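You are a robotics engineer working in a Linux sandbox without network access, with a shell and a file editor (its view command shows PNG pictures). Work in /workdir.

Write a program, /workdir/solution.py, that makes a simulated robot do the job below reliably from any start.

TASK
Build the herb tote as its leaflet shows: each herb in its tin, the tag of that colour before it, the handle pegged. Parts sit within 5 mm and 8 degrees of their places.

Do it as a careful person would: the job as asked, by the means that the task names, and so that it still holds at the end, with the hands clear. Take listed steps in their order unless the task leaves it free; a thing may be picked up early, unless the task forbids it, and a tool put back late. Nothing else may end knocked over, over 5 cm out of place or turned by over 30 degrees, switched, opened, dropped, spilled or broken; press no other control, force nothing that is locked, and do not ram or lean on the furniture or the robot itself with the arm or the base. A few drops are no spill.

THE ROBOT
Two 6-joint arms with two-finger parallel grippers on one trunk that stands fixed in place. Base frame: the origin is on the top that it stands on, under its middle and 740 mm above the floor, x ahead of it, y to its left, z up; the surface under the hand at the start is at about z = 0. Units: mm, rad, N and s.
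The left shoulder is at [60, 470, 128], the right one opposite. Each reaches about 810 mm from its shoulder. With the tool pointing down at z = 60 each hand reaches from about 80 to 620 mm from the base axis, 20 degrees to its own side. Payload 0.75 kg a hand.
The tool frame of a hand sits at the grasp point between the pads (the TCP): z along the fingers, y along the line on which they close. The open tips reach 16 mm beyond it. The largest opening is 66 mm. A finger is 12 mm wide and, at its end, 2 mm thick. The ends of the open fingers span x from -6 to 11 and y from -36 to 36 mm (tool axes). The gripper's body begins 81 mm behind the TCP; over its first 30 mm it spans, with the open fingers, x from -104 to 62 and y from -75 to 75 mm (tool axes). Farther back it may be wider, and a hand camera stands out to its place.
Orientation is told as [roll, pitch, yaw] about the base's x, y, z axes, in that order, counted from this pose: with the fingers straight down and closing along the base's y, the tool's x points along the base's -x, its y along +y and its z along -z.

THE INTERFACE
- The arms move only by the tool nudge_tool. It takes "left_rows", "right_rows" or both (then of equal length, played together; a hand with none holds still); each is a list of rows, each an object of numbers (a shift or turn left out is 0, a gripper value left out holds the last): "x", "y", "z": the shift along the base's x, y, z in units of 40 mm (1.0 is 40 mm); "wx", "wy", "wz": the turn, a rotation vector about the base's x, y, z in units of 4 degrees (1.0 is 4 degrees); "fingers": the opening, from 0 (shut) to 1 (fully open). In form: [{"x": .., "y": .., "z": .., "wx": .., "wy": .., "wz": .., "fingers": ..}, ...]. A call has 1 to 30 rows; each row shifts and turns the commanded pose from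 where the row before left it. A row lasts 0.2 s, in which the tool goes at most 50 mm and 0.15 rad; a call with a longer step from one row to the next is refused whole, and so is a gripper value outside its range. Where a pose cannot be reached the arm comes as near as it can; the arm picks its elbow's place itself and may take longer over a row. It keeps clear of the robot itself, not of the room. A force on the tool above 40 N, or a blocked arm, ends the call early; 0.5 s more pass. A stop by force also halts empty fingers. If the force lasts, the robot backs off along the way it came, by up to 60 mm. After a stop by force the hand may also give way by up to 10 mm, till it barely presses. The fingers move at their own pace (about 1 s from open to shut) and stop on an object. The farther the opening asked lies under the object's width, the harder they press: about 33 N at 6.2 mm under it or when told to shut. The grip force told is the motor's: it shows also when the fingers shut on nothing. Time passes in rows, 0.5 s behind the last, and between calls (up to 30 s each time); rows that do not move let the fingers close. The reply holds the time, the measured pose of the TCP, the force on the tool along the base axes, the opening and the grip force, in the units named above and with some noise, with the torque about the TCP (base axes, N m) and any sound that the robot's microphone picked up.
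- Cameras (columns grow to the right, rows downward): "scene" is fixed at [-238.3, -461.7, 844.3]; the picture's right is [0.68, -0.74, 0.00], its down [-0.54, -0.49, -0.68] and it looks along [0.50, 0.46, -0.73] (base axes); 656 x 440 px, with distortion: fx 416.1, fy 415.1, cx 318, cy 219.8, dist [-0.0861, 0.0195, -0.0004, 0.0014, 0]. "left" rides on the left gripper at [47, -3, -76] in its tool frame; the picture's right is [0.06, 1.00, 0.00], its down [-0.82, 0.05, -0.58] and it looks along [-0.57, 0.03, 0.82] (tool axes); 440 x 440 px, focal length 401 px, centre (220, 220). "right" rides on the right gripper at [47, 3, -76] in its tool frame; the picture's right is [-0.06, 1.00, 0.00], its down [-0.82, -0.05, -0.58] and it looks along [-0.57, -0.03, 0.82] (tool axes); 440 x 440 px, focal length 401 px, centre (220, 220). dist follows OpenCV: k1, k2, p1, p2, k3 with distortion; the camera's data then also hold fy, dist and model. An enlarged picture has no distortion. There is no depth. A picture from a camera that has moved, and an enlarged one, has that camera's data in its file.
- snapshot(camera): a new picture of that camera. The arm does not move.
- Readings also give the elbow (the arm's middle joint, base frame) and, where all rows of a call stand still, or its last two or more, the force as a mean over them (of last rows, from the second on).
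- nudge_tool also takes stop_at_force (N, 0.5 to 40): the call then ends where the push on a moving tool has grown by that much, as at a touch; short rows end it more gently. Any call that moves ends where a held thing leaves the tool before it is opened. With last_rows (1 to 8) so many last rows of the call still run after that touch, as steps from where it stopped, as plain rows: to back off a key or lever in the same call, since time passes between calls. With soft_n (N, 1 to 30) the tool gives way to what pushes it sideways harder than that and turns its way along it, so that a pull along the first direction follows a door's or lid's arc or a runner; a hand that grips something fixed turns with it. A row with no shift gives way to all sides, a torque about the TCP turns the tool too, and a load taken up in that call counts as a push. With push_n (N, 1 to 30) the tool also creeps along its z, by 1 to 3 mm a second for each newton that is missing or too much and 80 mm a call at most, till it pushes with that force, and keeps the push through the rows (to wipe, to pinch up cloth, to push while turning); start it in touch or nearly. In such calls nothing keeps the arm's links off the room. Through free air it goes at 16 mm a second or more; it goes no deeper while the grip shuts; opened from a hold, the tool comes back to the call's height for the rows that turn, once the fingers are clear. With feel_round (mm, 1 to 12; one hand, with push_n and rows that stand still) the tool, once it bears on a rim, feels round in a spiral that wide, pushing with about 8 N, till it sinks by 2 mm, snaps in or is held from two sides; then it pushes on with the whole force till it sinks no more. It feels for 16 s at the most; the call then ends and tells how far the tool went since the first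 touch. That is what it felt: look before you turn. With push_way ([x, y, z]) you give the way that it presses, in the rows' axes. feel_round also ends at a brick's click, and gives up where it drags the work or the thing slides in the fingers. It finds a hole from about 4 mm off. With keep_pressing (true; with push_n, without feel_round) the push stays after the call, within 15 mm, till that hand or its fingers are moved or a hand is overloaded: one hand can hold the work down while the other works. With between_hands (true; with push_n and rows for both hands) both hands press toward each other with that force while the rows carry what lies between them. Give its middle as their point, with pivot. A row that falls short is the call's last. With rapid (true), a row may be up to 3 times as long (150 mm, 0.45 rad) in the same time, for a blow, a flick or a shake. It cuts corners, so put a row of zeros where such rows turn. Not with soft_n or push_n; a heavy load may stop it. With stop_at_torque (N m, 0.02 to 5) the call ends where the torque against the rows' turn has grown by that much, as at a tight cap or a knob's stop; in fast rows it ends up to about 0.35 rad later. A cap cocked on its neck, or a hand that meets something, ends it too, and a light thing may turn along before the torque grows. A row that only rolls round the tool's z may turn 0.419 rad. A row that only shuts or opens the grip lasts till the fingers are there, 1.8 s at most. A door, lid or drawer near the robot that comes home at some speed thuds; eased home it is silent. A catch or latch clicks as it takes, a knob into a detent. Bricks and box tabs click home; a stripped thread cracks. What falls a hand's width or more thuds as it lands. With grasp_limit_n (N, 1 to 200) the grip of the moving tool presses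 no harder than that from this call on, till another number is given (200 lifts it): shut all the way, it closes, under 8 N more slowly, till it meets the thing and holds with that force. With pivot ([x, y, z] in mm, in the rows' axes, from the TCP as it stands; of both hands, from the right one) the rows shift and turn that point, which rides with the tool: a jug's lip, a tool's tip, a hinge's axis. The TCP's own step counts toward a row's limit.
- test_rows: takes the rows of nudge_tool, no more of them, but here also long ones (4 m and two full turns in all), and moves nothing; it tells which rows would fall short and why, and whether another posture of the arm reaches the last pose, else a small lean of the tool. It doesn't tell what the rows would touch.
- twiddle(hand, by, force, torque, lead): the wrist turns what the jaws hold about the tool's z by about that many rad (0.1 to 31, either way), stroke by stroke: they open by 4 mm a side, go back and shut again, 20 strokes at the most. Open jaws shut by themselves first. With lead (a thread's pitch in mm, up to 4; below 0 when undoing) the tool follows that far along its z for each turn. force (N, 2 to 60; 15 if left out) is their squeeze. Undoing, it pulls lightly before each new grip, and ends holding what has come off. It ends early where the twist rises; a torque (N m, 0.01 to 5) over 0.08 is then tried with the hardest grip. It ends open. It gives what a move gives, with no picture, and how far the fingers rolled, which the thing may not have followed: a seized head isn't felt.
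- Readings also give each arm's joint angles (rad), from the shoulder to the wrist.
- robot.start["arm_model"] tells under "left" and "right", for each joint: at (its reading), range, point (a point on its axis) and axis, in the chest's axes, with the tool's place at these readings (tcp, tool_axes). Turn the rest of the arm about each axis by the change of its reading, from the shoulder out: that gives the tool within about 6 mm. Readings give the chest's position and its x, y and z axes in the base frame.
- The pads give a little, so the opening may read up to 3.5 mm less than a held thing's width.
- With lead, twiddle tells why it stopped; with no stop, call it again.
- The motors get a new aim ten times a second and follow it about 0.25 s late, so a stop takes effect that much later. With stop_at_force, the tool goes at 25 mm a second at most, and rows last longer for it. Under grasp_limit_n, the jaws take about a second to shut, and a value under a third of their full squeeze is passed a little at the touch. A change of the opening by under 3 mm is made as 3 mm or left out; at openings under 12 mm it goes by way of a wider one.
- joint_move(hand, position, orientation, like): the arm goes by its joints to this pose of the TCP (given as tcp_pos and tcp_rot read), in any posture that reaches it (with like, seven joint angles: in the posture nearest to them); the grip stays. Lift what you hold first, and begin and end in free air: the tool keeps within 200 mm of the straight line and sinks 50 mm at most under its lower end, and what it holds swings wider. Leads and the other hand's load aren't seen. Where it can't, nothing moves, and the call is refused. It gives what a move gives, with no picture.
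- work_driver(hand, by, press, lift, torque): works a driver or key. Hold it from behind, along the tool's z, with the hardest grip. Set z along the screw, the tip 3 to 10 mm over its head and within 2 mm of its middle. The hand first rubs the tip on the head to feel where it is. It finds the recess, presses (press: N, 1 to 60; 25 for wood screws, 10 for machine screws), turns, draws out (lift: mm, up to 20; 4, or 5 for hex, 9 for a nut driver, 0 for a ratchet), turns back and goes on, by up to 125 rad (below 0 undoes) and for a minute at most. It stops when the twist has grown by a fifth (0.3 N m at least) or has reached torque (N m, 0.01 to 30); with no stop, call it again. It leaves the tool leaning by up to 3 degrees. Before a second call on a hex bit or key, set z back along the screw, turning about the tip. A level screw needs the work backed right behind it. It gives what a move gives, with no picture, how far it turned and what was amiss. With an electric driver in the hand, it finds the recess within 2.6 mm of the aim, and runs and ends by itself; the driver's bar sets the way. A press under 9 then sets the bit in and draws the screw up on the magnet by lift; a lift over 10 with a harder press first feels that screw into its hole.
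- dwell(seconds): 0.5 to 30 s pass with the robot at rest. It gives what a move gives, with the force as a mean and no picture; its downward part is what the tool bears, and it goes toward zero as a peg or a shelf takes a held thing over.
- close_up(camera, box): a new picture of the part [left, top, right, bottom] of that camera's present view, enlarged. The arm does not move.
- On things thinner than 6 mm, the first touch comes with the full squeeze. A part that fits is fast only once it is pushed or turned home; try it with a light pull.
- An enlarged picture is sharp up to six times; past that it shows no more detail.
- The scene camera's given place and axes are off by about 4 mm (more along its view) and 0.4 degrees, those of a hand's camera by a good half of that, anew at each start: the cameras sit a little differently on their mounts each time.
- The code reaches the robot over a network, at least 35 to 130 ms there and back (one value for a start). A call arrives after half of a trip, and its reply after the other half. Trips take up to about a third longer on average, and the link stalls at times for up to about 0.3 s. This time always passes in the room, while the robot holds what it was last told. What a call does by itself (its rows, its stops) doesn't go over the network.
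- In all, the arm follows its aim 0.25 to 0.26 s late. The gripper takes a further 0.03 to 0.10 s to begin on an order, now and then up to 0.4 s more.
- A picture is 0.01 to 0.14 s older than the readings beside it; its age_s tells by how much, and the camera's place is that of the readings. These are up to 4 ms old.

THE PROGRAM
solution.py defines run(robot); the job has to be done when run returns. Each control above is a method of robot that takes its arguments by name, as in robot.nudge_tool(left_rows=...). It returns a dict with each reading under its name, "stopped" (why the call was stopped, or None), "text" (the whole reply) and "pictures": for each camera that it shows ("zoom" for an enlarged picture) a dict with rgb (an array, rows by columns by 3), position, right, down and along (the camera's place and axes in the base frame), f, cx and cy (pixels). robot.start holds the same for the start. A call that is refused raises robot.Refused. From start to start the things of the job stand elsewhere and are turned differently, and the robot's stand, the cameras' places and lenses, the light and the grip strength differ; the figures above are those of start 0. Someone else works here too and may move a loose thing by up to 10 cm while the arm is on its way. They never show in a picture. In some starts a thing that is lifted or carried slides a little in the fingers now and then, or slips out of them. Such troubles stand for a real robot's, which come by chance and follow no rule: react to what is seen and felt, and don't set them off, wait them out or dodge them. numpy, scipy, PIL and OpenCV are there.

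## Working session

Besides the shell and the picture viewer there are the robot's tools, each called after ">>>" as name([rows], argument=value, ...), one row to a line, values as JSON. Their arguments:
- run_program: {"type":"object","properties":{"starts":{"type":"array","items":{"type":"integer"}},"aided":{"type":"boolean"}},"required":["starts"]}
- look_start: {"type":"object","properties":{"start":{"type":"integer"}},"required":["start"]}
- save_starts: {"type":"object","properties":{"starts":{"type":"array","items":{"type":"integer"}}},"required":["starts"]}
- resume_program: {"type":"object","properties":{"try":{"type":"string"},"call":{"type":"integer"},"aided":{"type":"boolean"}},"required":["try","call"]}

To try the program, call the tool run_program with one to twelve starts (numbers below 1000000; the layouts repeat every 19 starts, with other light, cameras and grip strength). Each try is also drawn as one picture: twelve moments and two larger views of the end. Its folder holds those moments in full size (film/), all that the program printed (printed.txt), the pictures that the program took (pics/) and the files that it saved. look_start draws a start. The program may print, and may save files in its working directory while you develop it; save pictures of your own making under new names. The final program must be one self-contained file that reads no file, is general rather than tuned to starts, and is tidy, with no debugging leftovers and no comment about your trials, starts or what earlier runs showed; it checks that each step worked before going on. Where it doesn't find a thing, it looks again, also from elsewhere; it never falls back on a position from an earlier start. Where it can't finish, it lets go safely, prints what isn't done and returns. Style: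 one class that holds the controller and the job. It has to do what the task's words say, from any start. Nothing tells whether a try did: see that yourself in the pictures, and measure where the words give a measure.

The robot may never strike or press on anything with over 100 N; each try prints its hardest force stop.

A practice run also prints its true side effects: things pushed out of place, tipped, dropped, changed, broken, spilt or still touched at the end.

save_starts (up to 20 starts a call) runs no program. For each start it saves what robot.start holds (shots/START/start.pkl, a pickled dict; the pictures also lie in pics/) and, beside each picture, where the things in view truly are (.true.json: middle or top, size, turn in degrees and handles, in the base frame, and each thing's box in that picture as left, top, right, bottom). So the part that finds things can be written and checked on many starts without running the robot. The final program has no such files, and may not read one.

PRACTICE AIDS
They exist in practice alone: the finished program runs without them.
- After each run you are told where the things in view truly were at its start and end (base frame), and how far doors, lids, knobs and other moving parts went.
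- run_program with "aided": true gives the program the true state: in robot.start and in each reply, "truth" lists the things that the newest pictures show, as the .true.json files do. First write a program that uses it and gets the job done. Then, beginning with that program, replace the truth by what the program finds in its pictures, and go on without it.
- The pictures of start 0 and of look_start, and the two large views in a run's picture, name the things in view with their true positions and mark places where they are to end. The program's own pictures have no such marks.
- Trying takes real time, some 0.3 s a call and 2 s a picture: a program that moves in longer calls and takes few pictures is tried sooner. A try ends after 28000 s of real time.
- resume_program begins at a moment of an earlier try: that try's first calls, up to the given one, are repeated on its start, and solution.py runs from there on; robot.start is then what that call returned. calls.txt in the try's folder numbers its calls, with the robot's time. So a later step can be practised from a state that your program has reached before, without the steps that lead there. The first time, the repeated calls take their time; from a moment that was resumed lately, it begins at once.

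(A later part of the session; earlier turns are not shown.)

```bash
cd /workdir; cat src/50_plan.py; cat src/70_job.py
```

```text
    # ---------------------------------------------------------------- planning

    def seat(self, name):
        """The pose in which a part belongs, as its base stands now."""
        place = PLACES[name]
        frames = [self.where(base) @ pose(place.feature) for base in place.base]
        if len(frames) == 2:
            along, middle = unit(frames[1][:3, 3] - frames[0][:3, 3]), (frames[0][:3, 3] + frames[1][:3, 3]) / 2
            across, foot = unit(np.cross(Z, along)), np.mean([self.where(base)[:3, 3] for base in place.base], 0)
            upright = middle - np.cross(across, Z) * (np.cross(across, Z) @ (middle - foot))
            frames = [pose(upright, np.c_[along, across, np.cross(along, across)])]
        return frames[0] @ pose(place.at)

    def goal(self, name):
        """The poses in which a part may end, and the ways there as moves of those poses."""
        place, seat = PLACES[name], self.seat(name)
        ways = [Record(moves=seat @ way.moves @ inverse(seat), cost=way.cost) for way in place.ways]
        return Record(seats=seat @ place.turns, costs=np.zeros(len(place.turns)), ways=ways)

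    def parking(self, name, near, count=14):
        """A goal on free patches of the table, where a part lies as it does now or, if held, as it is apt to."""
        model, world = self.parts[name].shape, self.obstacles("left", [name], other_arm=False)
        turn = spin(model.rests[-1 if name in BOARDS else 0][0]) if self.holder_of(name) else self.where(name)[:3, :3]
        dots = (model.dots[::len(model.dots) // 60 + 1] - model.middle) @ turn.T
        lift = -((model.corners - model.middle) @ turn[2]).min()
        frames = pose(self.random.uniform((*PARKING[0], lift), (*PARKING[1], lift), (2500, 3)), about(Z, np.arange(2500)))
        dots, world.planes[world.high[:, 2] <= 0, :, 3] = apply(frames, dots), 1e6
        room = gaps(world, dots, 0, 60.0) - 999 * ((dots[..., :2] < PARKING[0]) | (dots[..., :2] > PARKING[1])).any((1, 2))
        best = np.argsort(0.04 * np.linalg.norm(frames[:, :3, 3] - near, axis=1) - room)[:count]
        best = best[room[best] > 6]
        require(len(best), "there is no room to set it down")
        return Record(seats=frames[best] @ pose(rotation=turn) @ pose(-model.middle), costs=np.zeros(len(best)),
                      ways=[Record(moves=pose(np.outer((50, 20, drop), Z)), cost=2 * drop) for drop in (0, 4)])

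    def stopover(self, name):
        """A goal on the table, each seat at the cost for one hand alone to take a part from there to its place."""
        goal, grasps, costs = self.parking(name, self.seat(name)[:3, 3], 200), grasps_of(kind_of(name)), []
        seats = self.random.permutation(goal.seats)[:40]
        for hand in HANDS:
            ends = self.placings(hand, name, grasps, self.goal(name))[0] - grasps.cost
            rows = np.argsort(ends + 2 * self.random.random(len(ends)))[:100]
            costs.append([min(self.pickings(hand, name, chosen_rows(grasps, rows), seat)[0] + ends[rows]) for seat in seats])
        best = np.argsort(np.min(costs, 0))[:16]
        return Record(seats=seats[best], costs=STOPOVER + np.min(costs, 0)[best], ways=goal.ways)

    def strain(self, hand, q):
        """How awkward postures are: stretched, folded, straight at the wrist or near a limit."""
        leeway = self.leeway(hand, q)
        excess = np.stack([1.0 - q[..., 2], q[..., 2] - 2.3, 0.7 - q[..., 4], 0.6 - 2 * leeway]) / 0.3
        return np.where(leeway > 0.07, (np.maximum(excess, 0) ** 2).sum(0), np.inf)

    def effort(self, hand, world, stops, widths):
        """What it costs to pass through stops, each given as tool poses and the fingers' play about the part.

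        It costs more where the hand has failed before at a pose like the first stop.
        """
        postures = [self.solve(hand, tools) for tools, _ in stops]
        cost, least = np.max([self.strain(hand, q) for q in postures], 0), np.full(len(widths), 14.0)
        for setback in self.setbacks[hand]:
            cost += SETBACK * np.exp(-(((stops[0][0] - setback) / (0.7, 0.7, 0.7, 30)) ** 2).sum((1, 2)))
        for q, (_, play) in zip(postures, stops):
            for width in np.unique(widths):
                rows = np.flatnonzero(np.isfinite(cost) & (widths == width) & (least > 1))
                if len(rows):
                    balls = hand_balls(min(width + play, FULL_OPENING))
                    least[rows] = np.minimum(least[rows], self.clearance(hand, q[rows], world, balls, 14))
        return np.where(least > 1, cost + 32 / np.maximum(least, 1) ** 2, np.inf)

    def workspace(self, hand, name):
        """What a hand has to keep clear of at close quarters with a part."""
        world = self.obstacles(hand, [name], other_arm=False)
        world.planes[np.isin(world.owners, [herb for herb in HERBS if herb in self.built]), :, 3] += self.give
        return world

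    def pickings(self, hand, name, grasps, frame):
        """For each grasp: the cost of picking the part up that way from a pose, the fingers' play and their skew."""
        world, costs = self.workspace(hand, name), []
        sunk = np.clip(-apply(frame, self.parts[name].shape.corners)[:, 2].min(), 0, 4)
        world.planes[world.high[:, 2] <= 0, :, 3] += sunk
        manners = [(play, 0) for play in PLAYS] + [(PLAYS[1], skew) for skew in (-SKEW, SKEW) if name == "handle"]
        for play, skew in manners:
            tools = skewed(frame, skew) @ grasps.tool
            stops = [(tools @ pose(-back * Z), play) for back in (0, 18, STANDOFF + grasps.depth[0])]
            stops.append((pose(LIFT * Z) @ tools, 0))
            costs.append(self.effort(hand, world, stops, grasps.span) + 128 / play ** 2 + 30 * abs(skew))
        return np.min(costs, 0) + grasps.cost, *np.array(manners)[np.argmin(costs, 0)].T

    def placings(self, hand, name, grasps, goal):
        """For each grasp: the cost of setting the part in its place, with the numbers of the best way and seat."""
        world, count = self.workspace(hand, name), len(grasps.tool)
        tools, widths = (goal.seats[:, None] @ grasps.tool).reshape(-1, 4, 4), np.tile(grasps.span, len(goal.seats))
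        keys = (tools.reshape(-1, 16) @ np.cos(np.arange(16)) + widths).round(4)
        _, first, back = np.unique(keys, return_index=True, return_inverse=True)
        costs = []
        for way in goal.ways:
            stops = [(way.moves[-1] @ tools[first] @ pose(-away * Z), RELEASE)
                     for away in (0, 18, RETREAT + grasps.depth[0])]
            stops += [(move @ tools[first], 0) for move in way.moves[:-1]]
            costs.append(self.effort(hand, world, stops, widths[first])[back] + way.cost + np.repeat(goal.costs, count))
        costs = np.reshape(costs, (-1, count))
        return costs.min(0) + grasps.cost, np.divmod(costs.argmin(0), len(goal.seats))

    def crowding(self, grasp, others):
        """What it costs a second hand to take each of some grasps while the first holds, and then leaves, the part."""
        poses = [(grasp.tool @ pose(-back * Z), grasp.span + RELEASE) for back in (0, 20, RETREAT)] + [(grasp.tool, grasp.width)]
        world, least = gather([entry for each in poses for entry in hand_solids(*each)]), np.full(len(others.tool), 14.0)
        dots = np.vstack([apply(tool, hand_balls(opening)[:2 * len(FINGER_DOTS), :3]) for tool, opening in poses])
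        wide = others.span + PLAYS[0]
        for back, openings in [(0, others.width)] + [(back, wide) for back in (0, 12, 30, STANDOFF)]:
            tools, rows = others.tool @ pose(-back * Z), np.flatnonzero(least > 2.5)
            least[rows] = np.minimum(least[rows], hand_gaps(world, tools[rows], openings[rows], 14))
            for opening in np.unique(openings[least > 2.5]) if back == 0 else ():
                rows = np.flatnonzero((least > 2.5) & (openings == opening))
                fingers = gather(hand_solids(np.eye(4), opening)[-2 * len(FINGER):])
                least[rows] = np.minimum(least[rows], gaps(fingers, apply(inverse(tools[rows]), dots), 0, 14))
        return np.where(least > 2.5, 70 / np.maximum(least, 1) ** 2, np.inf)

    def meeting(self, name, giver, given, taken):
        """The cost and the part's pose of the best handover between two grasps, high over the table."""
        taker, count, model = OTHER[giver], 1500, self.parts[name].shape
        turns = Rotation.random(count, random_state=2).as_matrix()
        if len(model.outline) and model.size[0] > 30:
            turns = spin(self.random.normal(size=(count, 3)) * (0.25, 0.25, 0)) @ about(Z, np.arange(count))
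        middle = (given.tool[:3, 3] + taken.tool[:3, 3]) / 2
        frames = pose(self.random.uniform((200, -110, 270), (420, 110, 430), (count, 3)), turns) @ pose(-middle)
        stops = [(hand, frames @ grasp.tool @ pose(-back * Z)) for hand, grasp in ((giver, given), (taker, taken))
                 for back in (0, STANDOFF)]
        postures = [self.solve(hand, tools) for hand, tools in stops]
        cost = sum(self.strain(hand, q) for (hand, _), q in zip(stops, postures)) / 2
        cost += 6 * np.linalg.norm(((model.middle - middle) @ turns.transpose(0, 2, 1))[:, :2], axis=1) / 100
        world = self.obstacles(giver, [name], other_arm=False)
        for k in np.argsort(cost)[:25]:
            if not np.isfinite(cost[k]):
                break
            load = apply(inverse(given.tool), model.dots)
            links = gather(self.arm_solids(giver, postures[0][k])[:7] + self.arm_solids(giver, postures[1][k])[:7])
            taking = np.array([postures[2][k], postures[3][k]])
            if min(self.clearance(giver, postures[0][k], world, hand_balls(given.width, load)).min(),
                   self.clearance(taker, taking, world, hand_balls(FULL_OPENING)).min(),
                   self.clearance(taker, taking, links, hand_balls(FULL_OPENING)).min()) > 20:
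                return cost[k], frames[k]
        return np.inf, None

    def best_few(self, costs, count):
        """The cheapest rows, with chance deciding between much alike ones."""
        rows = np.argsort(costs + 0.7 * self.random.random(len(costs)))[:count]
        return rows[np.isfinite(costs[rows])]

    def plan(self, name, goal):
        """The cheapest chain of (hand, grasp) that takes a part from where it is to its goal, or one of infinite cost."""
        grasps, holder = grasps_of(kind_of(name)), self.holder_of(name)
        ends = {hand: self.placings(hand, name, grasps, goal)[0] for hand in HANDS}
        chains = []
        for hand in [holder] if holder else HANDS:
            if holder:
                firsts, costs = self.present_grasp(hand), np.zeros(1)
                last = self.placings(hand, name, firsts, goal)[0]
            else:
                firsts, last = Record(**vars(grasps)), ends[hand] - grasps.cost
                costs, firsts.play, firsts.skew = self.pickings(hand, name, grasps, self.where(name))
            k = np.argmin(costs + last)
            chains.append(Record(cost=costs[k] + last[k], steps=[(hand, chosen_rows(firsts, k))], done=True))
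            chains += [Record(cost=costs[k], steps=[(hand, chosen_rows(firsts, k))], done=False)
                       for k in self.best_few(costs, 8)]
        best = min((chain for chain in chains if chain.done), key=lambda chain: chain.cost)
        chains = [chain for chain in chains if not chain.done]
        for _ in range(2):
            finished, onward = [], []
            for chain in sorted(chains, key=lambda chain: chain.cost)[:24]:
                taker = OTHER[chain.steps[-1][0]]
                if chain.cost + HANDOVER + min(ends[hand].min() for hand in HANDS) >= best.cost:
                    break
                rows = np.r_[self.best_few(ends[taker], 90), self.best_few(0.15 * grasps.cost, 70)]
                crowding = chain.cost + HANDOVER + self.crowding(chain.steps[-1][1], chosen_rows(grasps, rows))
                for group, costs in ((finished, crowding + ends[taker][rows]), (onward, crowding + grasps.cost[rows])):
                    group += [Record(cost=costs[k], steps=chain.steps + [(taker, chosen_rows(grasps, rows[k]))])
                              for k in self.best_few(costs, 4)]
            for chain in sorted(finished, key=lambda chain: chain.cost)[:20]:
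                chain.meetings = []
                for (giver, given), (_, taken) in zip(chain.steps, chain.steps[1:]):
                    cost, frame = self.meeting(name, giver, given, taken) if chain.cost < best.cost else (0, None)
                    chain.cost, chain.meetings = chain.cost + cost, chain.meetings + [frame]
                best = chain if chain.cost < best.cost else best
            chains = onward
        best.goal = goal
        return best

    def next_leg(self, name):
        """The best chain toward a part's place: all the way, or to a stopover on the table."""
        for self.give in LEAVES_GIVE:
            chain = self.plan(name, self.goal(name))
            chain.final = True
            if not self.holder_of(name) and chain.cost > STOPOVER + 6:
                detour = self.plan(name, self.stopover(name))
                chain, detour.final = min(chain, detour, key=lambda each: each.cost), False
            if chain.cost < 30:
                break
        return chain

    def pair_up(self, names):
        """Lets two like parts trade their places in the tote if that makes them easier to put in."""
        costs = []
        for _ in range(2):
            costs.append(sum(min(self.plan(name, self.goal(name)).cost, 30) for name in names))
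            self.parts.update(zip(names, [self.parts[name] for name in names[::-1]]))
        if costs[1] < costs[0]:
            self.parts.update(zip(names, [self.parts[name] for name in names[::-1]]))

    def holder_of(self, name):
        return next((hand for hand, hold in self.held.items() if hold.name == name), None)

    def present_grasp(self, hand):
        hold = self.held[hand]
        return Record(tool=inverse(hold.grip)[None], cost=np.zeros(1),
                      **{key: np.array([getattr(hold.grasp, key)]) for key in ("width", "span", "depth")})

    # ---------------------------------------------------------------- the job

    def take_stock(self):
        """Calibrates on the leaflet, then finds the parts and what else stands on the table."""
        self.rise()
        leaflet = self.leaflet_pictures()
        if not self.calibrate(leaflet):
            leaflet += self.leaflet_pictures()
            require(self.calibrate(leaflet), "the leaflet was not found")
        views = self.table_pictures()
        self.learn_light(leaflet, views)
        if not self.find("floor", views):
            views += self.table_pictures(40)
            require(self.find("floor", views), "the tote's floor was not found")
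        self.level(views)
        for name in SEARCH_ORDER:
            carried = {"stand": "board", "rack": "slat"}.get(name)
            spots = [self.middle(other) for other in self.parts if kind_of(other) == carried]
            self.find(name, views, np.mean(spots, 0) if spots else None, 50)
        self.room = OUTSKIRTS + [self.leaflet, self.wall]
        self.room += self.strangers(views)

    def align(self, name):
        """Of the poses in which a part looks the same, takes the one that is nearest to its seat."""
        frames = self.where(name) @ PLACES[name].turns
        self.note(name, frames[np.linalg.norm(step_between(frames, self.seat(name))[:, 3:], axis=1).argmin()])

    def misfit(self, name):
        """How far a part is from its place: the shift of its middle, and its turn."""
        self.align(name)
        model, away = self.parts[name].shape, inverse(self.seat(name)) @ self.where(name)
        turn = np.arccos(min(1, away[2, 2])) if len(model.outline) else np.linalg.norm(spin_of(away[:3, :3]))
        return np.linalg.norm(apply(away, model.middle) - model.middle), turn

    def fits(self, name):
        shift, turn = self.misfit(name)
        return shift < 3.8 and turn < 0.1 and (name != "handle" or self.peg_room() > 0.6)

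    def is_home(self, name):
        names = [name, *PLACES[name].base]
        views = self.observe(names[name in HERBS:], self.key_spots(name), 0.5)
        if name in HERBS:
            return names[1] in self.measure(names[1:] + ["floor"], views) and self.fits(name) and self.colour_fits(name, views)
        return name in self.measure(names + ["floor"], views) and self.fits(name)

    def in_the_way(self, name):
        """The loose tags and pegs that lie on a part or where it belongs."""
        corners = self.parts[name].shape.corners
        outline = convex(box(*np.c_[corners.min(0), corners.max(0)]))
        world = gather([(None, frame, outline) for frame in (self.where(name), self.seat(name))])
        return [other for other in TAGS + PEGS if other in self.parts and other not in self.built + [name]
                and gaps(world, apply(self.where(other), self.parts[other].shape.dots), 0) < 1]

    def clear_away(self, name):
        self.locate(name)
        self.set_aside(name)

    def install(self, name):
        """One try at getting a part into its place, from wherever it is."""
        if "place was lost" in self.troubles.pop(name, ""):
            self.locate("floor")
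        if not self.holder_of(name):
            self.locate(name)
            for other in self.in_the_way(name) if name not in TAGS + PEGS else ():
                self.attempt(self.clear_away, other)
                self.empty_hands()
        if self.holder_of(name) or not self.fits(name):
            if name == "handle" and not self.holder_of(name) and self.is_threaded():
                self.even_out()
            else:
                self.put(name, self.fetch(name))
        self.built.append(name)
        require(self.stays(name), "it did not come to rest in its place")

    def stays(self, name):
        """Looks whether a part that counts as built is in its place. If not, it no longer counts."""
        if not self.is_home(name):
            self.built.remove(name)
        return name in self.built

    def attempt(self, action, name):
        """Tells whether an action on a part went through, and notes the trouble if not."""
        try:
            action(name)
            return True
        except self.mishaps as trouble:
            self.troubles[name] = str(trouble)
            return False

    def empty_hands(self):
        """Sets down what the hands hold: on a free patch or, failing that, right where they are."""
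        for hand in HANDS:
            if hand in self.held and not self.attempt(self.set_aside, self.held[hand].name):
                for holder in list(self.held):
                    self.advance(holder, pose(-400 * Z) @ self.tool(holder), -Z)
                    self.let_go(holder)

    def do_step(self, names):
        """Installs the parts of one step of the leaflet, giving each several turns. Tells whether all are in."""
        for name in names * 5:
            if name not in self.built and set(PLACES[name].base) <= {"floor", *self.built}:
                if name == PEGS[0] and PEGS[1] not in self.built and set(PEGS) <= set(self.parts):
                    self.pair_up(PEGS)
                if not self.attempt(self.install, name) and (self.holder_of(name) or name not in self.parts):
                    self.attempt(self.install, name)
                self.empty_hands()
                if name in PEGS and not self.stays("handle"):
                    self.troubles["handle"] = "it has shifted"
        return all(name in self.built for name in names)

    def build(self):
        """Follows the leaflet, checks the parts that a later step may have knocked off, and tells what is not done."""
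        try:
            self.take_stock()
            if all(self.do_step(names) for names in STEPS):
                self.do_step([name for name in TAGS + PEGS if not self.stays(name)])
            for hand in HANDS:
                self.rest(hand)
        except self.mishaps as trouble:
            print(f"The work was stopped: {trouble}.")
        for name in PLACES:
            if name not in self.built:
                print(f"Not in its place: {name} ({self.troubles.get(name, 'an earlier step is not done')}).")


def run(robot):
    ToteBuilder(robot).build()
```

```bash
cd /workdir; cat src/55_track.py
```

```text
    # ---------------------------------------------------------------- keeping track of the parts

    def glance(self, points):
        """Pictures of some points by all the cameras that face them as they stand."""
        return [view for view in (self.look_at(camera, points) for camera in self.mount) if view]

    def visit(self, hand, q, points):
        """The picture, if any, that an empty hand gets of some points from a posture."""
        if not self.travel(hand, q):
            return []
        self.set_fingers(hand, FULL_OPENING)
        return [view for view in [self.look_at(hand, points)] if view]

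    def free_hands(self, spot):
        return sorted((hand for hand in HANDS if hand not in self.held), key=lambda hand: -SIDE[hand] * spot[1])

    def surroundings(self, name, spots):
        corners = apply(self.where(name), self.parts[name].shape.corners)
        corners = corners[np.linalg.norm(corners - spots[:, None], axis=-1).min(0) < 240]
        return np.vstack([corners] + [spot + box(*[(-40, 40)] * 3) for spot in spots])

    def insight(self, view, names, worlds, spots):
        """How firmly a view fixes a part, or the first against the others, at each spot: inverse covariances."""
        firm = []
        for name, world in zip(names, worlds):
            points, _, across = self.edges_seen(self.parts[name].shape, self.where(name), view, world)
            weight = 1 / (1 + ((points - spots[:, None]) ** 2).sum(-1) / 45 ** 2)
            firm.append(np.einsum("sn,na,nb->sab", weight, across, across) + 1e-3 * np.eye(3))
        doubt = np.linalg.inv(firm[0]) + (np.linalg.inv(sum(firm[1:])) if firm[1:] else 0)
        return np.linalg.inv(doubt + 0.3 ** 2 * np.eye(3))

    def observe(self, names, spots, error, loose=0 * Z):
        """Pictures from as many places as it takes to measure a part, or one against others, with so small an error."""
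        region, squash = self.surroundings(names[0], spots), np.eye(3) - 0.7 * np.outer(loose, loose)
        centre, near = (region.min(0) + region.max(0)) / 2, np.clip(1.15 * np.linalg.norm(np.ptp(region, axis=0)), 180, 400)

        def doubt(known):
            return np.sqrt(np.linalg.eigvalsh(squash @ np.linalg.inv(known) @ squash)[:, -1].mean())

        def gain(view):
            return self.insight(view, names, [self.blockers(view, [name]) for name in names], spots)

        views = self.glance(region)
        known = sum(map(gain, views), np.tile(np.eye(3) / 9, (len(spots), 1, 1)))
        for hand in self.free_hands(centre):
            if doubt(known) < error:
                break
            postures, lens = self.vantages(hand, centre, near, near + 170)[:36], self.view_of(hand, self.lens[hand])
            worlds = [self.obstacles(hand, [name]) for name in names]
            gains = [self.insight(Record(**{**vars(lens), "pose": eye}), names, worlds, spots)
                     for eye in self.tool(hand, postures) @ self.mount[hand]]
            for _ in range(min(3, len(gains))):
                costs = [doubt(known + more) for more in gains] + 3e-5 * np.abs(postures - self.joints(hand)) @ SWING
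                best = np.argmin(costs)
                if doubt(known) < error or doubt(known + gains[best]) > 0.95 * doubt(known):
                    break
                gains[best] = 0
                for view in self.visit(hand, postures[best], region):
                    views.append(view)
                    known = known + gain(view)
            if len(self.held) < 1 and doubt(known) > 2 * error:
                self.rest(hand)
            else:
                break
        return views

    def tote_edges(self):
        """The floor's edges with those of the slats and tags, which tell better how far it has slid along itself."""
        edges = [SHAPES["floor"].edges]
        for name in set(SLATS + TAGS).intersection(self.built):
            frame, own = inverse(self.where("floor")) @ self.where(name), self.parts[name].shape.edges
            own = own[np.abs(own[:, 3]) < 0.5]
            edges.append(np.c_[apply(frame, own[:, :3]), own[:, 3:] @ frame[:3, :3].T])
        return np.vstack(edges)

    def tracked(self, name, leeway=1.0):
        """A part as a body to be fitted, with the doubt that goes with how it is held or rests."""
        hand, model = self.holder_of(name), self.parts[name].shape
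        size = model.size.max()
        if hand:
            tool, lever = self.tool(hand), np.linalg.norm((self.load(hand) - 11 * Z)[:, ::2], axis=1).max()
            tilt = min(0.07, 3 / size + 0.005)
            body = self.body(name, self.where(name), np.array([2, 1.2, 2]), [tilt, min(0.15, 6 / lever), tilt])
            body.pivot, body.doubt = apply(tool, 11 * Z), np.kron(np.eye(2), tool[:3, :3]) @ body.doubt
        elif name in BOARDS and name in self.built:
            body = self.body(name, self.where(name), 1.2, 0.008)
            body.pivot, hinge = body.pose[:3, 3], body.pose[:3, 1]
            body.doubt[3:, 3:] += 0.028 * np.outer(hinge, hinge)
        else:
            tilt = 2.5 / size if name != "floor" else 0.003
            body = self.body(name, self.where(name), 1.5, np.array([tilt, tilt, 2.5 / size]))
        if name == "handle" or hand and name in SLATS:
            body.doubt[:3, :3] += 3 * np.outer(body.pose[:3, 0], body.pose[:3, 0])
        if name == "floor" and (self.holder_of("handle") or "handle" in self.built):
            body.doubt[:3, :3] += 4 * np.outer(body.pose[:3, 0], body.pose[:3, 0])
            body.model = Record(**{**vars(model), "edges": self.tote_edges()})
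        body.doubt *= leeway
        return body

    def note(self, name, frame, without=()):
        """Takes a measured pose for true. What is built moves with the floor."""
        hand = self.holder_of(name)
        if hand:
            self.held[hand].grip = inverse(self.tool(hand)) @ frame
        if name == "floor":
            for other in set(self.built) - set(without):
                self.parts[other].pose = frame @ inverse(self.where(name)) @ self.parts[other].pose
        self.parts[name].pose = frame

    def measure(self, names, views):
        """Updates the poses of parts from pictures. Gives the names of those that the pictures bear out.

        A part that fits poorly is sought farther off, and a long one also further along itself.
        """
        def merit(body):
            prior = self.tracked(body.name)
            step = step_between(pose(prior.pivot), body.pose @ inverse(prior.pose) @ pose(prior.pivot))
            return body.seen * (body.support - 0.3) - 12 * np.log1p(np.sum(np.linalg.solve(prior.doubt, step) ** 2) / 5)

        def refitted(name, frame, leeway):
            body = self.tracked(name, leeway)
            body.pose = frame
            self.fit([body], result.views)
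            return body

        bodies = [self.tracked(name) for name in dict.fromkeys(names)]
        result, changed = self.fit(bodies, views), False
        for k, body in enumerate(bodies if result else ()):
            for leeway in (2, 3.5):
                if bodies[k].support < 0.58 and body.seen > 12:
                    bodies[k] = max(bodies[k], refitted(body.name, self.where(body.name), leeway), key=merit)
            if body.name in SLATS + ("handle",) and body.seen > 12 and (k == 0 or body.name == "handle"):
                slid = max((refitted(body.name, bodies[k].pose @ pose(shift * X), 0.8) for shift in (0, -12, -6, 6, 12)),
                           key=merit)
                if np.linalg.norm(slid.pose[:3, 3] - bodies[k].pose[:3, 3]) > 3.5:
                    bodies[k] = slid
            changed |= np.abs(apply(bodies[k].pose, body.model.corners) - apply(body.pose, body.model.corners)).max() > 1
            bodies[k].doubt = body.doubt / 2
        if changed:
            self.fit(bodies, views)
        good = {body.name: body.pose for body in bodies
                if body.support > 0.42 and body.seen > max(12, len(body.model.edges) / 11)}
        for name, frame in good.items():
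            self.note(name, frame, good)
        return set(good)

    def colour_shares(self, name, views):
        """How much of a part shows its colour in pictures: where it should be, and a little aside in each direction."""
        model, shown = self.parts[name].shape, []
        points = apply(self.where(name), model.core) + 14 * unit(box(*[(0, -1, 1)] * 3))[:, None]
        for view in views:
            pixels = self.project(view, points).round().astype(int)
            seen = ((pixels >= 0) & (pixels < view.size)).all((0, 2))
            seen[seen] = ~hidden(self.blockers(view, [name]), view.pose[:3, 3], points[0, seen], -2)
            shown.append(self.shows(view, model.colours)[pixels[:, seen, 1], pixels[:, seen, 0]])
        shown = np.hstack(shown)
        return shown.mean(1) if shown.shape[1] > 15 else None

    def colour_fits(self, name, views):
        shares = self.colour_shares(name, views)
        return shares is None or shares[0] > max(0.4, 0.7 * shares.max())

    def look_round(self, centre, radius, count):
        """Pictures of a patch of the table, from sides as unlike as can be."""
        region, near = centre + box((-radius, radius), (-radius, radius), (-20, 20)), np.clip(2.6 * radius, 180, 400)
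        views, ways = [view for view in [self.look_at("scene", region)] if view], [-Z]
        for hand in self.free_hands(centre):
            if len(ways) <= count:
                self.rest(OTHER[hand])
                postures, world = self.vantages(hand, centre, near, near + 110), self.obstacles(hand)
                eyes = (self.tool(hand, postures) @ self.mount[hand])[:, :3, 3]
                clear = [not hidden(world, eye, centre[None] + 45 * unit(eye - centre))[0] for eye in eyes]
                sides = unit(eyes - centre)
                fitness = np.where(clear & (sides[:, 2] > 0.4), 0.5 * sides[:, 2], -9) if len(eyes) else np.zeros(0)
                while len(ways) <= count and (fitness > 0).any():
                    best = np.argmax(fitness + np.linalg.norm(sides[:, None] - ways, axis=-1).min(1))
                    fitness[best], fresh = -9, self.visit(hand, postures[best], region)
                    views, ways = views + fresh, ways + [sides[best]] * len(fresh)
        return views

    def find(self, name, views, centre=None, radius=0, anyhow=False):
        """Searches pictures for a part: resting on the table, round a spot or all over, or else lying anyhow."""
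        area = (TABLE_LOW, TABLE_HIGH) if centre is None else (centre[:2] - radius, centre[:2] + radius)
        found = [(self.search(name, views, area), 0.04), (anyhow and self.rummage(name, views), 0.1)]
        found = [body for body, least in found if body and body.support > 0.46 and body.merit > least]
        if found:
            body = max(found, key=lambda body: body.support)
            self.parts.setdefault(name, Record(shape=body.model, pose=body.pose))
            turned = name == "floor" and body.pose[:3, 0] @ self.where(name)[:3, 0] < 0
            self.note(name, body.pose @ pose(rotation=TWO_WAYS[int(turned)]))
        return bool(found)

    def middle(self, name):
        return apply(self.where(name), self.parts[name].shape.middle)

    def key_spots(self, name):
        return apply(self.where(name), PEG_HOLES) if name == "handle" else self.middle(name)[None]

    def confirm(self, name, anyhow=False):
        """Takes a close look at a loose part. Tells whether it is about where it was thought to be."""
        centre = self.middle(name)
        if name in TAGS and (anyhow or centre[2] < 60):
            return self.find(name, self.look_round(centre, 40, 4), centre, 20, anyhow)
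        return bool(self.measure([name], self.observe([name], self.key_spots(name), 0.45)))

    def review(self, centre, views):
        """Measures the loose things round a spot again, and takes the parts among them that are gone for fallen."""
        for name in [name for name in self.parts if name not in self.built + ["floor"] and not self.holder_of(name)]:
            near = np.linalg.norm((self.middle(name) - centre)[:2]) < 200
            if near and not self.measure([name], views) and name in PLACES and not self.colour_fits(name, views):
                self.lose(name)

    def lose(self, name):
        self.fallen[name] = self.middle(name) * [1, 1, 0] + 20 * Z
        del self.parts[name]

    def locate(self, name):
        """Makes sure where a loose part lies now, and searches ever wider if it is gone."""
        if name in self.parts and self.confirm(name):
            return
        centre = self.middle(name) * [1, 1, 0] + 20 * Z if name in self.parts else self.fallen.get(name)
        views = [] if centre is None else self.look_round(centre, 130 + SHAPES[kind_of(name)].size.max() / 4, 6)
        if views and name not in self.parts:
            self.review(centre, views)
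        if not (views and self.find(name, views, centre, 140, name != "floor")):
            views += self.table_pictures(40)
            require(self.find(name, views, anyhow=name != "floor"), "it was not found")
        for other in [other for other in self.fallen if other not in self.parts]:
            self.find(other, views, self.fallen[other], 140, True)
        self.confirm(name, True)
```

```bash
cd /workdir; cat src/60_handle.py
```

```text
    # ---------------------------------------------------------------- taking and passing

    def approach(self, hand, tool):
        """Travels to a tool pose, with the other hand out of the way."""
        self.rest(OTHER[hand])
        require(any(self.travel(hand, self.solve(hand, tool)) for _ in range(2)), "no free way was found")

    def advance(self, hand, goal, way):
        """Goes one way to a tool pose, in steps so short that a touch stays light. Tells how far it fell short."""
        short, before = (goal - self.tool(hand))[:3, 3] @ way, np.inf
        while 1 < short < before - 2:
            self.glide(hand, pose(-max(short - 8, 0) * way) @ goal, 6, learn=0)
            short, before = (goal - self.tool(hand))[:3, 3] @ way, short
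        return short

    def grasp(self, name, hand, grasp):
        """Shuts a hand on a part, steering by its own camera. Draws back if that fails."""
        def tool_at(back):
            return skewed(self.where(name), skew) @ grasp.tool @ pose(-back * Z)

        play, skew = getattr(grasp, "play", PLAYS[0]), getattr(grasp, "skew", 0)
        opening, tips = min(grasp.span + play, FULL_OPENING), 12 * Z[None]
        start = tool_at(STANDOFF + grasp.depth)
        self.set_fingers(hand, min(opening, self.width[hand]))
        self.approach(hand, start)
        self.set_fingers(hand, opening)
        try:
            for back in np.linspace(STANDOFF + grasp.depth, 20, 3 if grasp.depth else 2):
                self.glide(hand, tool_at(back))
                self.settle(hand, tool_at(back), tips, 1.5, 3)
                body, views = self.tracked(name), [self.look(hand)]
                self.fit([body], views)
                require(body.support > 0.35 if body.seen > 20
                        else body.support > 0.6 and body.seen > 8 or self.colour_fits(name, views), "it has moved")
                if body.support > 0.45 and body.seen > 12:
                    self.note(name, body.pose)
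            self.settle(hand, tool_at(20), tips, 0.8, 4, tool_at(0)[:3, 2])
            require(self.advance(hand, tool_at(0), tool_at(0)[:3, 2]) < 7 and self.settle(hand, tool_at(0), tips, 1.0, 3) < 4,
                    "the fingers met something")
            self.set_fingers(hand, 0, GRIP.get(kind_of(name).split()[-1], 200))
            require(abs(self.width[hand] + 1 - grasp.width) < min(5, 0.5 * grasp.width + 0.5), "the fingers missed it")
        except RuntimeError:
            self.setbacks[hand].append(start @ pose((STANDOFF + grasp.depth) * Z))
            self.set_fingers(hand, opening)
            self.glide(hand, start)
            raise
        grip = inverse(self.tool(hand)) @ self.where(name) @ pose(rotation=about(X, skew))
        return Record(name=name, grip=grip, grasp=grasp, width=self.width[hand])

    def let_go(self, hand):
        """Opens a hand, as wide as there is room, and draws it back."""
        hold = self.held[hand]
        if hold.name != "handle" or not self.is_threaded():
            self.relax(hand)
        self.parts[hold.name].pose = self.where(hold.name)
        openings = hold.grasp.span + RELEASE + np.array([10, 5, 0])
        room = hand_gaps(self.obstacles(hand), np.array([self.tool(hand)] * 3), openings)
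        del self.held[hand]
        self.set_fingers(hand, openings[np.argmax(np.minimum(room, 5))])
        self.glide(hand, self.tool(hand) @ pose(-(RETREAT + hold.grasp.depth) * Z))

    def check_hold(self, hand):
        hold = self.held[hand]
        if self.width[hand] < max(hold.width - 6, 0.4 * hold.width):
            self.lose(hold.name)
            del self.held[hand]
            self.set_fingers(hand, hold.grasp.width)
            require(False, "it slipped out of the fingers")

    def pick(self, name, hand, grasp):
        self.held[hand] = self.grasp(name, hand, grasp)
        self.glide(hand, pose(LIFT * Z) @ self.tool(hand))
        self.check_hold(hand)

    def hand_over(self, name, taker, grasp, frame):
        giver = OTHER[taker]
        self.approach(giver, frame @ inverse(self.held[giver].grip))
        self.check_hold(giver)
        require(self.measure([name], self.observe([name], self.middle(name)[None], 0.4)), "it was lost from sight")
        self.held[taker] = self.grasp(name, taker, grasp)
        self.let_go(giver)
        self.check_hold(taker)

    def carry(self, name, chain):
        """Picks a part up, unless it is held, and passes it on as planned. Gives the hand that has it in the end."""
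        require(chain.cost < np.inf, "no way to hold it was found")
        hand, grasp = chain.steps[0]
        if hand not in self.held:
            self.pick(name, hand, grasp)
        for number, (hand, grasp) in enumerate(chain.steps[1:]):
            self.hand_over(name, hand, grasp, chain.meetings[number])
        return hand

    # ---------------------------------------------------------------- placing

    def best_placing(self, name, hand, goal):
        """The numbers of the way and the seat that suit a part as it sits in the fingers."""
        cost, (way, seat) = self.placings(hand, name, self.present_grasp(hand), goal)
        require(np.isfinite(cost[0]), "it sat badly in the fingers")
        return way[0], seat[0]

    def set_down(self, name, chain):
        """Takes a part to a place on the table and stands it there, as level as it can be measured to be."""
        hand, goal = self.carry(name, chain), chain.goal
        for look in (True, False):
            way, seat = self.best_placing(name, hand, goal)
            tools = goal.ways[way].moves @ goal.seats[seat] @ inverse(self.held[hand].grip)
            self.approach(hand, tools[0])
            self.check_hold(hand)
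            if look:
                self.measure([name], self.observe([name], self.middle(name)[None], 0.6))
        self.glide(hand, pose(8 * Z) @ tools[-1])
        self.advance(hand, tools[-1], -Z)
        self.let_go(hand)

    def set_aside(self, name):
        self.set_down(name, self.plan(name, self.parking(name, self.middle(name))))

    def fetch(self, name):
        """Gets a part into a hand that can put it in its place, by way of the table if that is easier. Gives the hand."""
        chain = self.next_leg(name)
        if not chain.final:
            self.set_down(name, chain)
            self.locate(name)
            chain = self.plan(name, self.goal(name))
        return self.carry(name, chain)

    def put(self, name, hand):
        """Carries a part to its place in the tote, fits it in and lets go. Backs out if it will not go in."""
        place, hold = PLACES[name], self.held[hand]
        for _ in range(3):
            way, turn = self.best_placing(name, hand, self.goal(name))
            way, hold.grip = place.ways[way], hold.grip @ inverse(place.turns[turn])
            self.approach(hand, self.seat(name) @ way.moves[0] @ inverse(hold.grip))
            if self.line_up(name, hand, way.stages[0].spots, 1.0) < 8:
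                break
        insert = self.thread if name == "handle" else self.insert
        for number, stage in enumerate(way.stages):
            try:
                require(any(insert(name, hand, stage, spread) for spread in (0.4, 0.6, 0.8, 1, 1.3, 1)),
                        "it would not go in")
            except RuntimeError:
                self.setbacks[hand].append(self.seat(name) @ way.moves[-1] @ inverse(hold.grip))
                for move in way.moves[4 * number + 1::-1]:
                    self.glide(hand, self.seat(name) @ move @ inverse(hold.grip), 10, learn=0)
                raise
        if name == "handle":
            self.shuffle(hand)
        self.let_go(hand)
        if name != "handle":
            self.parts[name].pose = self.seat(name)

    def line_up(self, name, hand, spots, error, loose=0 * Z):
        """Measures a held part against its base, to so small an error. Tells how much they were off."""
        def offset():
            return inverse(self.seat(name)) @ self.where(name)

        self.check_hold(hand)
        before, names = offset(), [name, *PLACES[name].base]
        views = self.observe(names, apply(self.where(name), spots), error, loose)
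        seen = self.measure(names + ["floor"], views)
        require(name in seen, "it was lost from sight")
        require(seen.intersection(names[1:]), "its place was lost from sight")
        return np.linalg.norm(step_between(before, offset()) * np.repeat([1, 60], 3))

    def insert(self, name, hand, stage, spread):
        """One try at lowering a part into its place: measures, pecks at each opening and pushes. Tells whether it went in."""
        place, hold = PLACES[name], self.held[hand]
        up, size = self.seat(name)[:3, 2], np.abs(stage.spots).max() + 30

        def tool_at(distance, aside=0 * Z, turn=0.0):
            return pose(aside) @ self.seat(name) @ pose(distance * Z, about(Z, turn)) @ inverse(hold.grip)

        def shifts():
            """Where the part's spots are, from where they belong."""
            return apply(self.where(name), stage.spots) - apply(self.seat(name), stage.spots)

        def sideways():
            return np.cross(np.cross(up, shifts().mean(0)), up)

        def heights():
            """How far the part's spots have yet to go, as the cameras see it."""
            self.check_hold(hand)
            views = self.glance(self.surroundings(name, apply(self.where(name), stage.spots)))
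            self.measure([name, *place.base, "floor"], views)
            return shifts() @ up

        for _ in range(3):
            self.glide(hand, tool_at(stage.hover))
            self.settle(hand, tool_at(stage.hover), apply(hold.grip, stage.spots), 2, 4, up)
            if self.line_up(name, hand, stage.spots, 0.15 + 0.25 * place.play, up) < 6:
                break
        aside = 0 * Z
        for mouth in stage.mouths:
            for peck in range(5):
                stray = spread * min(peck, 2) / 2 * self.random.normal(size=4)
                self.peck(hand, tool_at(mouth, aside + np.cross(up, stray[:3]), stray[3] / size),
                          apply(hold.grip, stage.spots), up, 0.5 * place.play)
                if (shifts() @ up).mean() < mouth - 3.2 and self.advance(hand, tool_at(mouth - 5, sideways()), -up) < 2.5:
                    ahead = heights()
                    if ahead.max() < mouth - 2 and np.ptp(ahead) < 6:
                        aside = sideways() / 2
                        break
                    if len(ahead) > 2:
                        caught = np.linalg.lstsq(stage.spots, ahead - ahead.mean())[0]
                        aside = aside - 0.9 * self.seat(name)[:3, :3] @ unit(caught)
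            else:
                return False
        for _ in range(3):
            short, ahead = self.advance(hand, tool_at(stage.end - 1, aside), -up), heights()
            if ahead.max() < stage.end + 2.5 or short > 4:
                break
        return ahead.max() < stage.end + 4

    def peck(self, hand, tool, spots, back, within):
        """Takes spots of a held part from just before to a little beyond where they are at a tool pose.

        Joints stick and slip, so where one of them alone moves the spots nearly that way, the others hold still.
        """
        q, spot = self.solve(hand, tool), apply(tool, spots.mean(0))
        jacobian = self.jacobian(hand, q, spot)
        rates = back @ jacobian[:3]
        shares = np.abs(rates) / np.linalg.norm(jacobian.T * np.repeat([1, 80], 3), axis=1)
        alone = np.eye(6)[shares.argmax()] / rates[shares.argmax()]
        step = alone if shares.max() > 0.9 else np.linalg.solve(jacobian, np.r_[back, 0 * Z])
        gate = self.tool(hand, q + 4.5 * step)
        self.glide(hand, gate, 8)
        self.settle(hand, gate, spots, within, 9, unit(jacobian[:3] @ step))
        ahead = (apply(self.tool(hand), spots.mean(0)) - spot) @ back
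        self.follow(hand, [self.joints(hand) - (ahead + 6.5) * step], 4, learn=0)

    # ---------------------------------------------------------------- the handle between its boards

    def lean(self, board):
        """How far an end board's hole is, along the tote, from where it would be upright."""
        return apply(inverse(self.seat("handle")) @ self.where(board), HOLE_Z * Z)[0] - PLACES[board].at[0]

    def thread(self, name, hand, stage, spread):
        """One try at getting an end of the handle through a board. Tells whether it went in.

        The board leans away from a touch, so the end creeps on in small circles till it can lean no farther.
        """
        hold, mouth = self.held[hand], stage.mouths[0]
        back = (self.seat(name) @ stage.start)[:3, :3] @ stage.back

        def go(distance, within, aside=0 * Z):
            tool = pose(aside) @ self.seat(name) @ stage.start @ pose(distance * stage.back) @ inverse(hold.grip)
            self.glide(hand, tool, 7, learn=0)
            self.settle(hand, tool, apply(hold.grip, stage.spots), within, 3, back)
            return tool

        def depth():
            """How far the end has passed the board's face, as that leans now."""
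            ahead = (apply(self.where(name), stage.spots[0]) - apply(self.seat(name) @ stage.start, stage.spots[0])) @ back
            return mouth + self.lean(stage.board) * (self.seat(name)[:3, 0] @ back) - ahead

        for _ in range(4):
            go(stage.hover, 1.0)
            if self.line_up(name, hand, stage.spots, 0.4) < 3:
                break
        for step, distance in enumerate(np.arange(stage.hover + depth() + 2.5, mouth - 10, -2.5)):
            go(distance, 0.6, min(0.5 * step, 1.5) * spread * about(back, 2.4 * step) @ unit(np.cross(back, Z)))
        for distance in (mouth - 12, *np.linspace(mouth - 22, stage.end, int((mouth - stage.end) / 25) + 1)):
            self.advance(hand, go(distance, 1.2), -back)
            self.line_up(name, hand, stage.spots[:1], 1.0)
            if depth() < (mouth - distance) / 2 - 3.5:
                return False
        return True

    def handle_shift(self):
        return apply(inverse(self.seat("handle")), self.middle("handle"))[0]

    def peg_room(self):
        """The least gap that the head of a peg yet to go in will have to its board."""
        extras = [side * (self.handle_shift() - self.lean(board)) for side, board in zip((-1, 1), BOARDS)]
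        return HEAD_GAP + min((extra for extra, peg in zip(extras, PEGS) if peg not in self.built), default=0)

    def is_threaded(self):
        ends = apply(inverse(self.seat("handle")) @ self.where("handle"), PEG_HOLES)
        return (np.abs(ends) < (195, 5, 6)).all()

    def shuffle(self, hand):
        """Works the threaded handle to and fro in ever shorter strokes, which leaves the boards upright and it centred."""
        def tool_at(shift):
            return self.seat("handle") @ pose((shift, 0, 1.25)) @ inverse(self.held[hand].grip)

        for _ in range(3):
            self.measure(["handle", *BOARDS, "floor"], self.observe(["handle", *BOARDS], self.key_spots("handle"), 0.5))
            if abs(self.handle_shift()) < 1.2 and self.peg_room() > 1.7 and max(map(abs, map(self.lean, BOARDS))) < 3.5:
                break
            for shift in STROKES:
                self.glide(hand, tool_at(shift), 8, learn=0)
            self.settle(hand, tool_at(0), apply(self.held[hand].grip, PEG_HOLES), 1.0, 3)

    def even_out(self):
        """Takes hold of the threaded handle to centre it."""
        self.align("handle")
        strokes = Record(moves=pose(np.outer((-10, 10, 0), self.where("handle")[:3, 0])), cost=0)
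        chain = self.plan("handle", Record(seats=self.where("handle")[None], costs=np.zeros(1), ways=[strokes]))
        require(chain.cost < np.inf, "no way to hold it was found")
        hand, grasp = chain.steps[0]
        self.held[hand] = self.grasp("handle", hand, grasp)
        self.shuffle(hand)
        self.let_go(hand)
        for peg in set(PEGS).intersection(self.built):
            self.parts[peg].pose = self.seat(peg)
```

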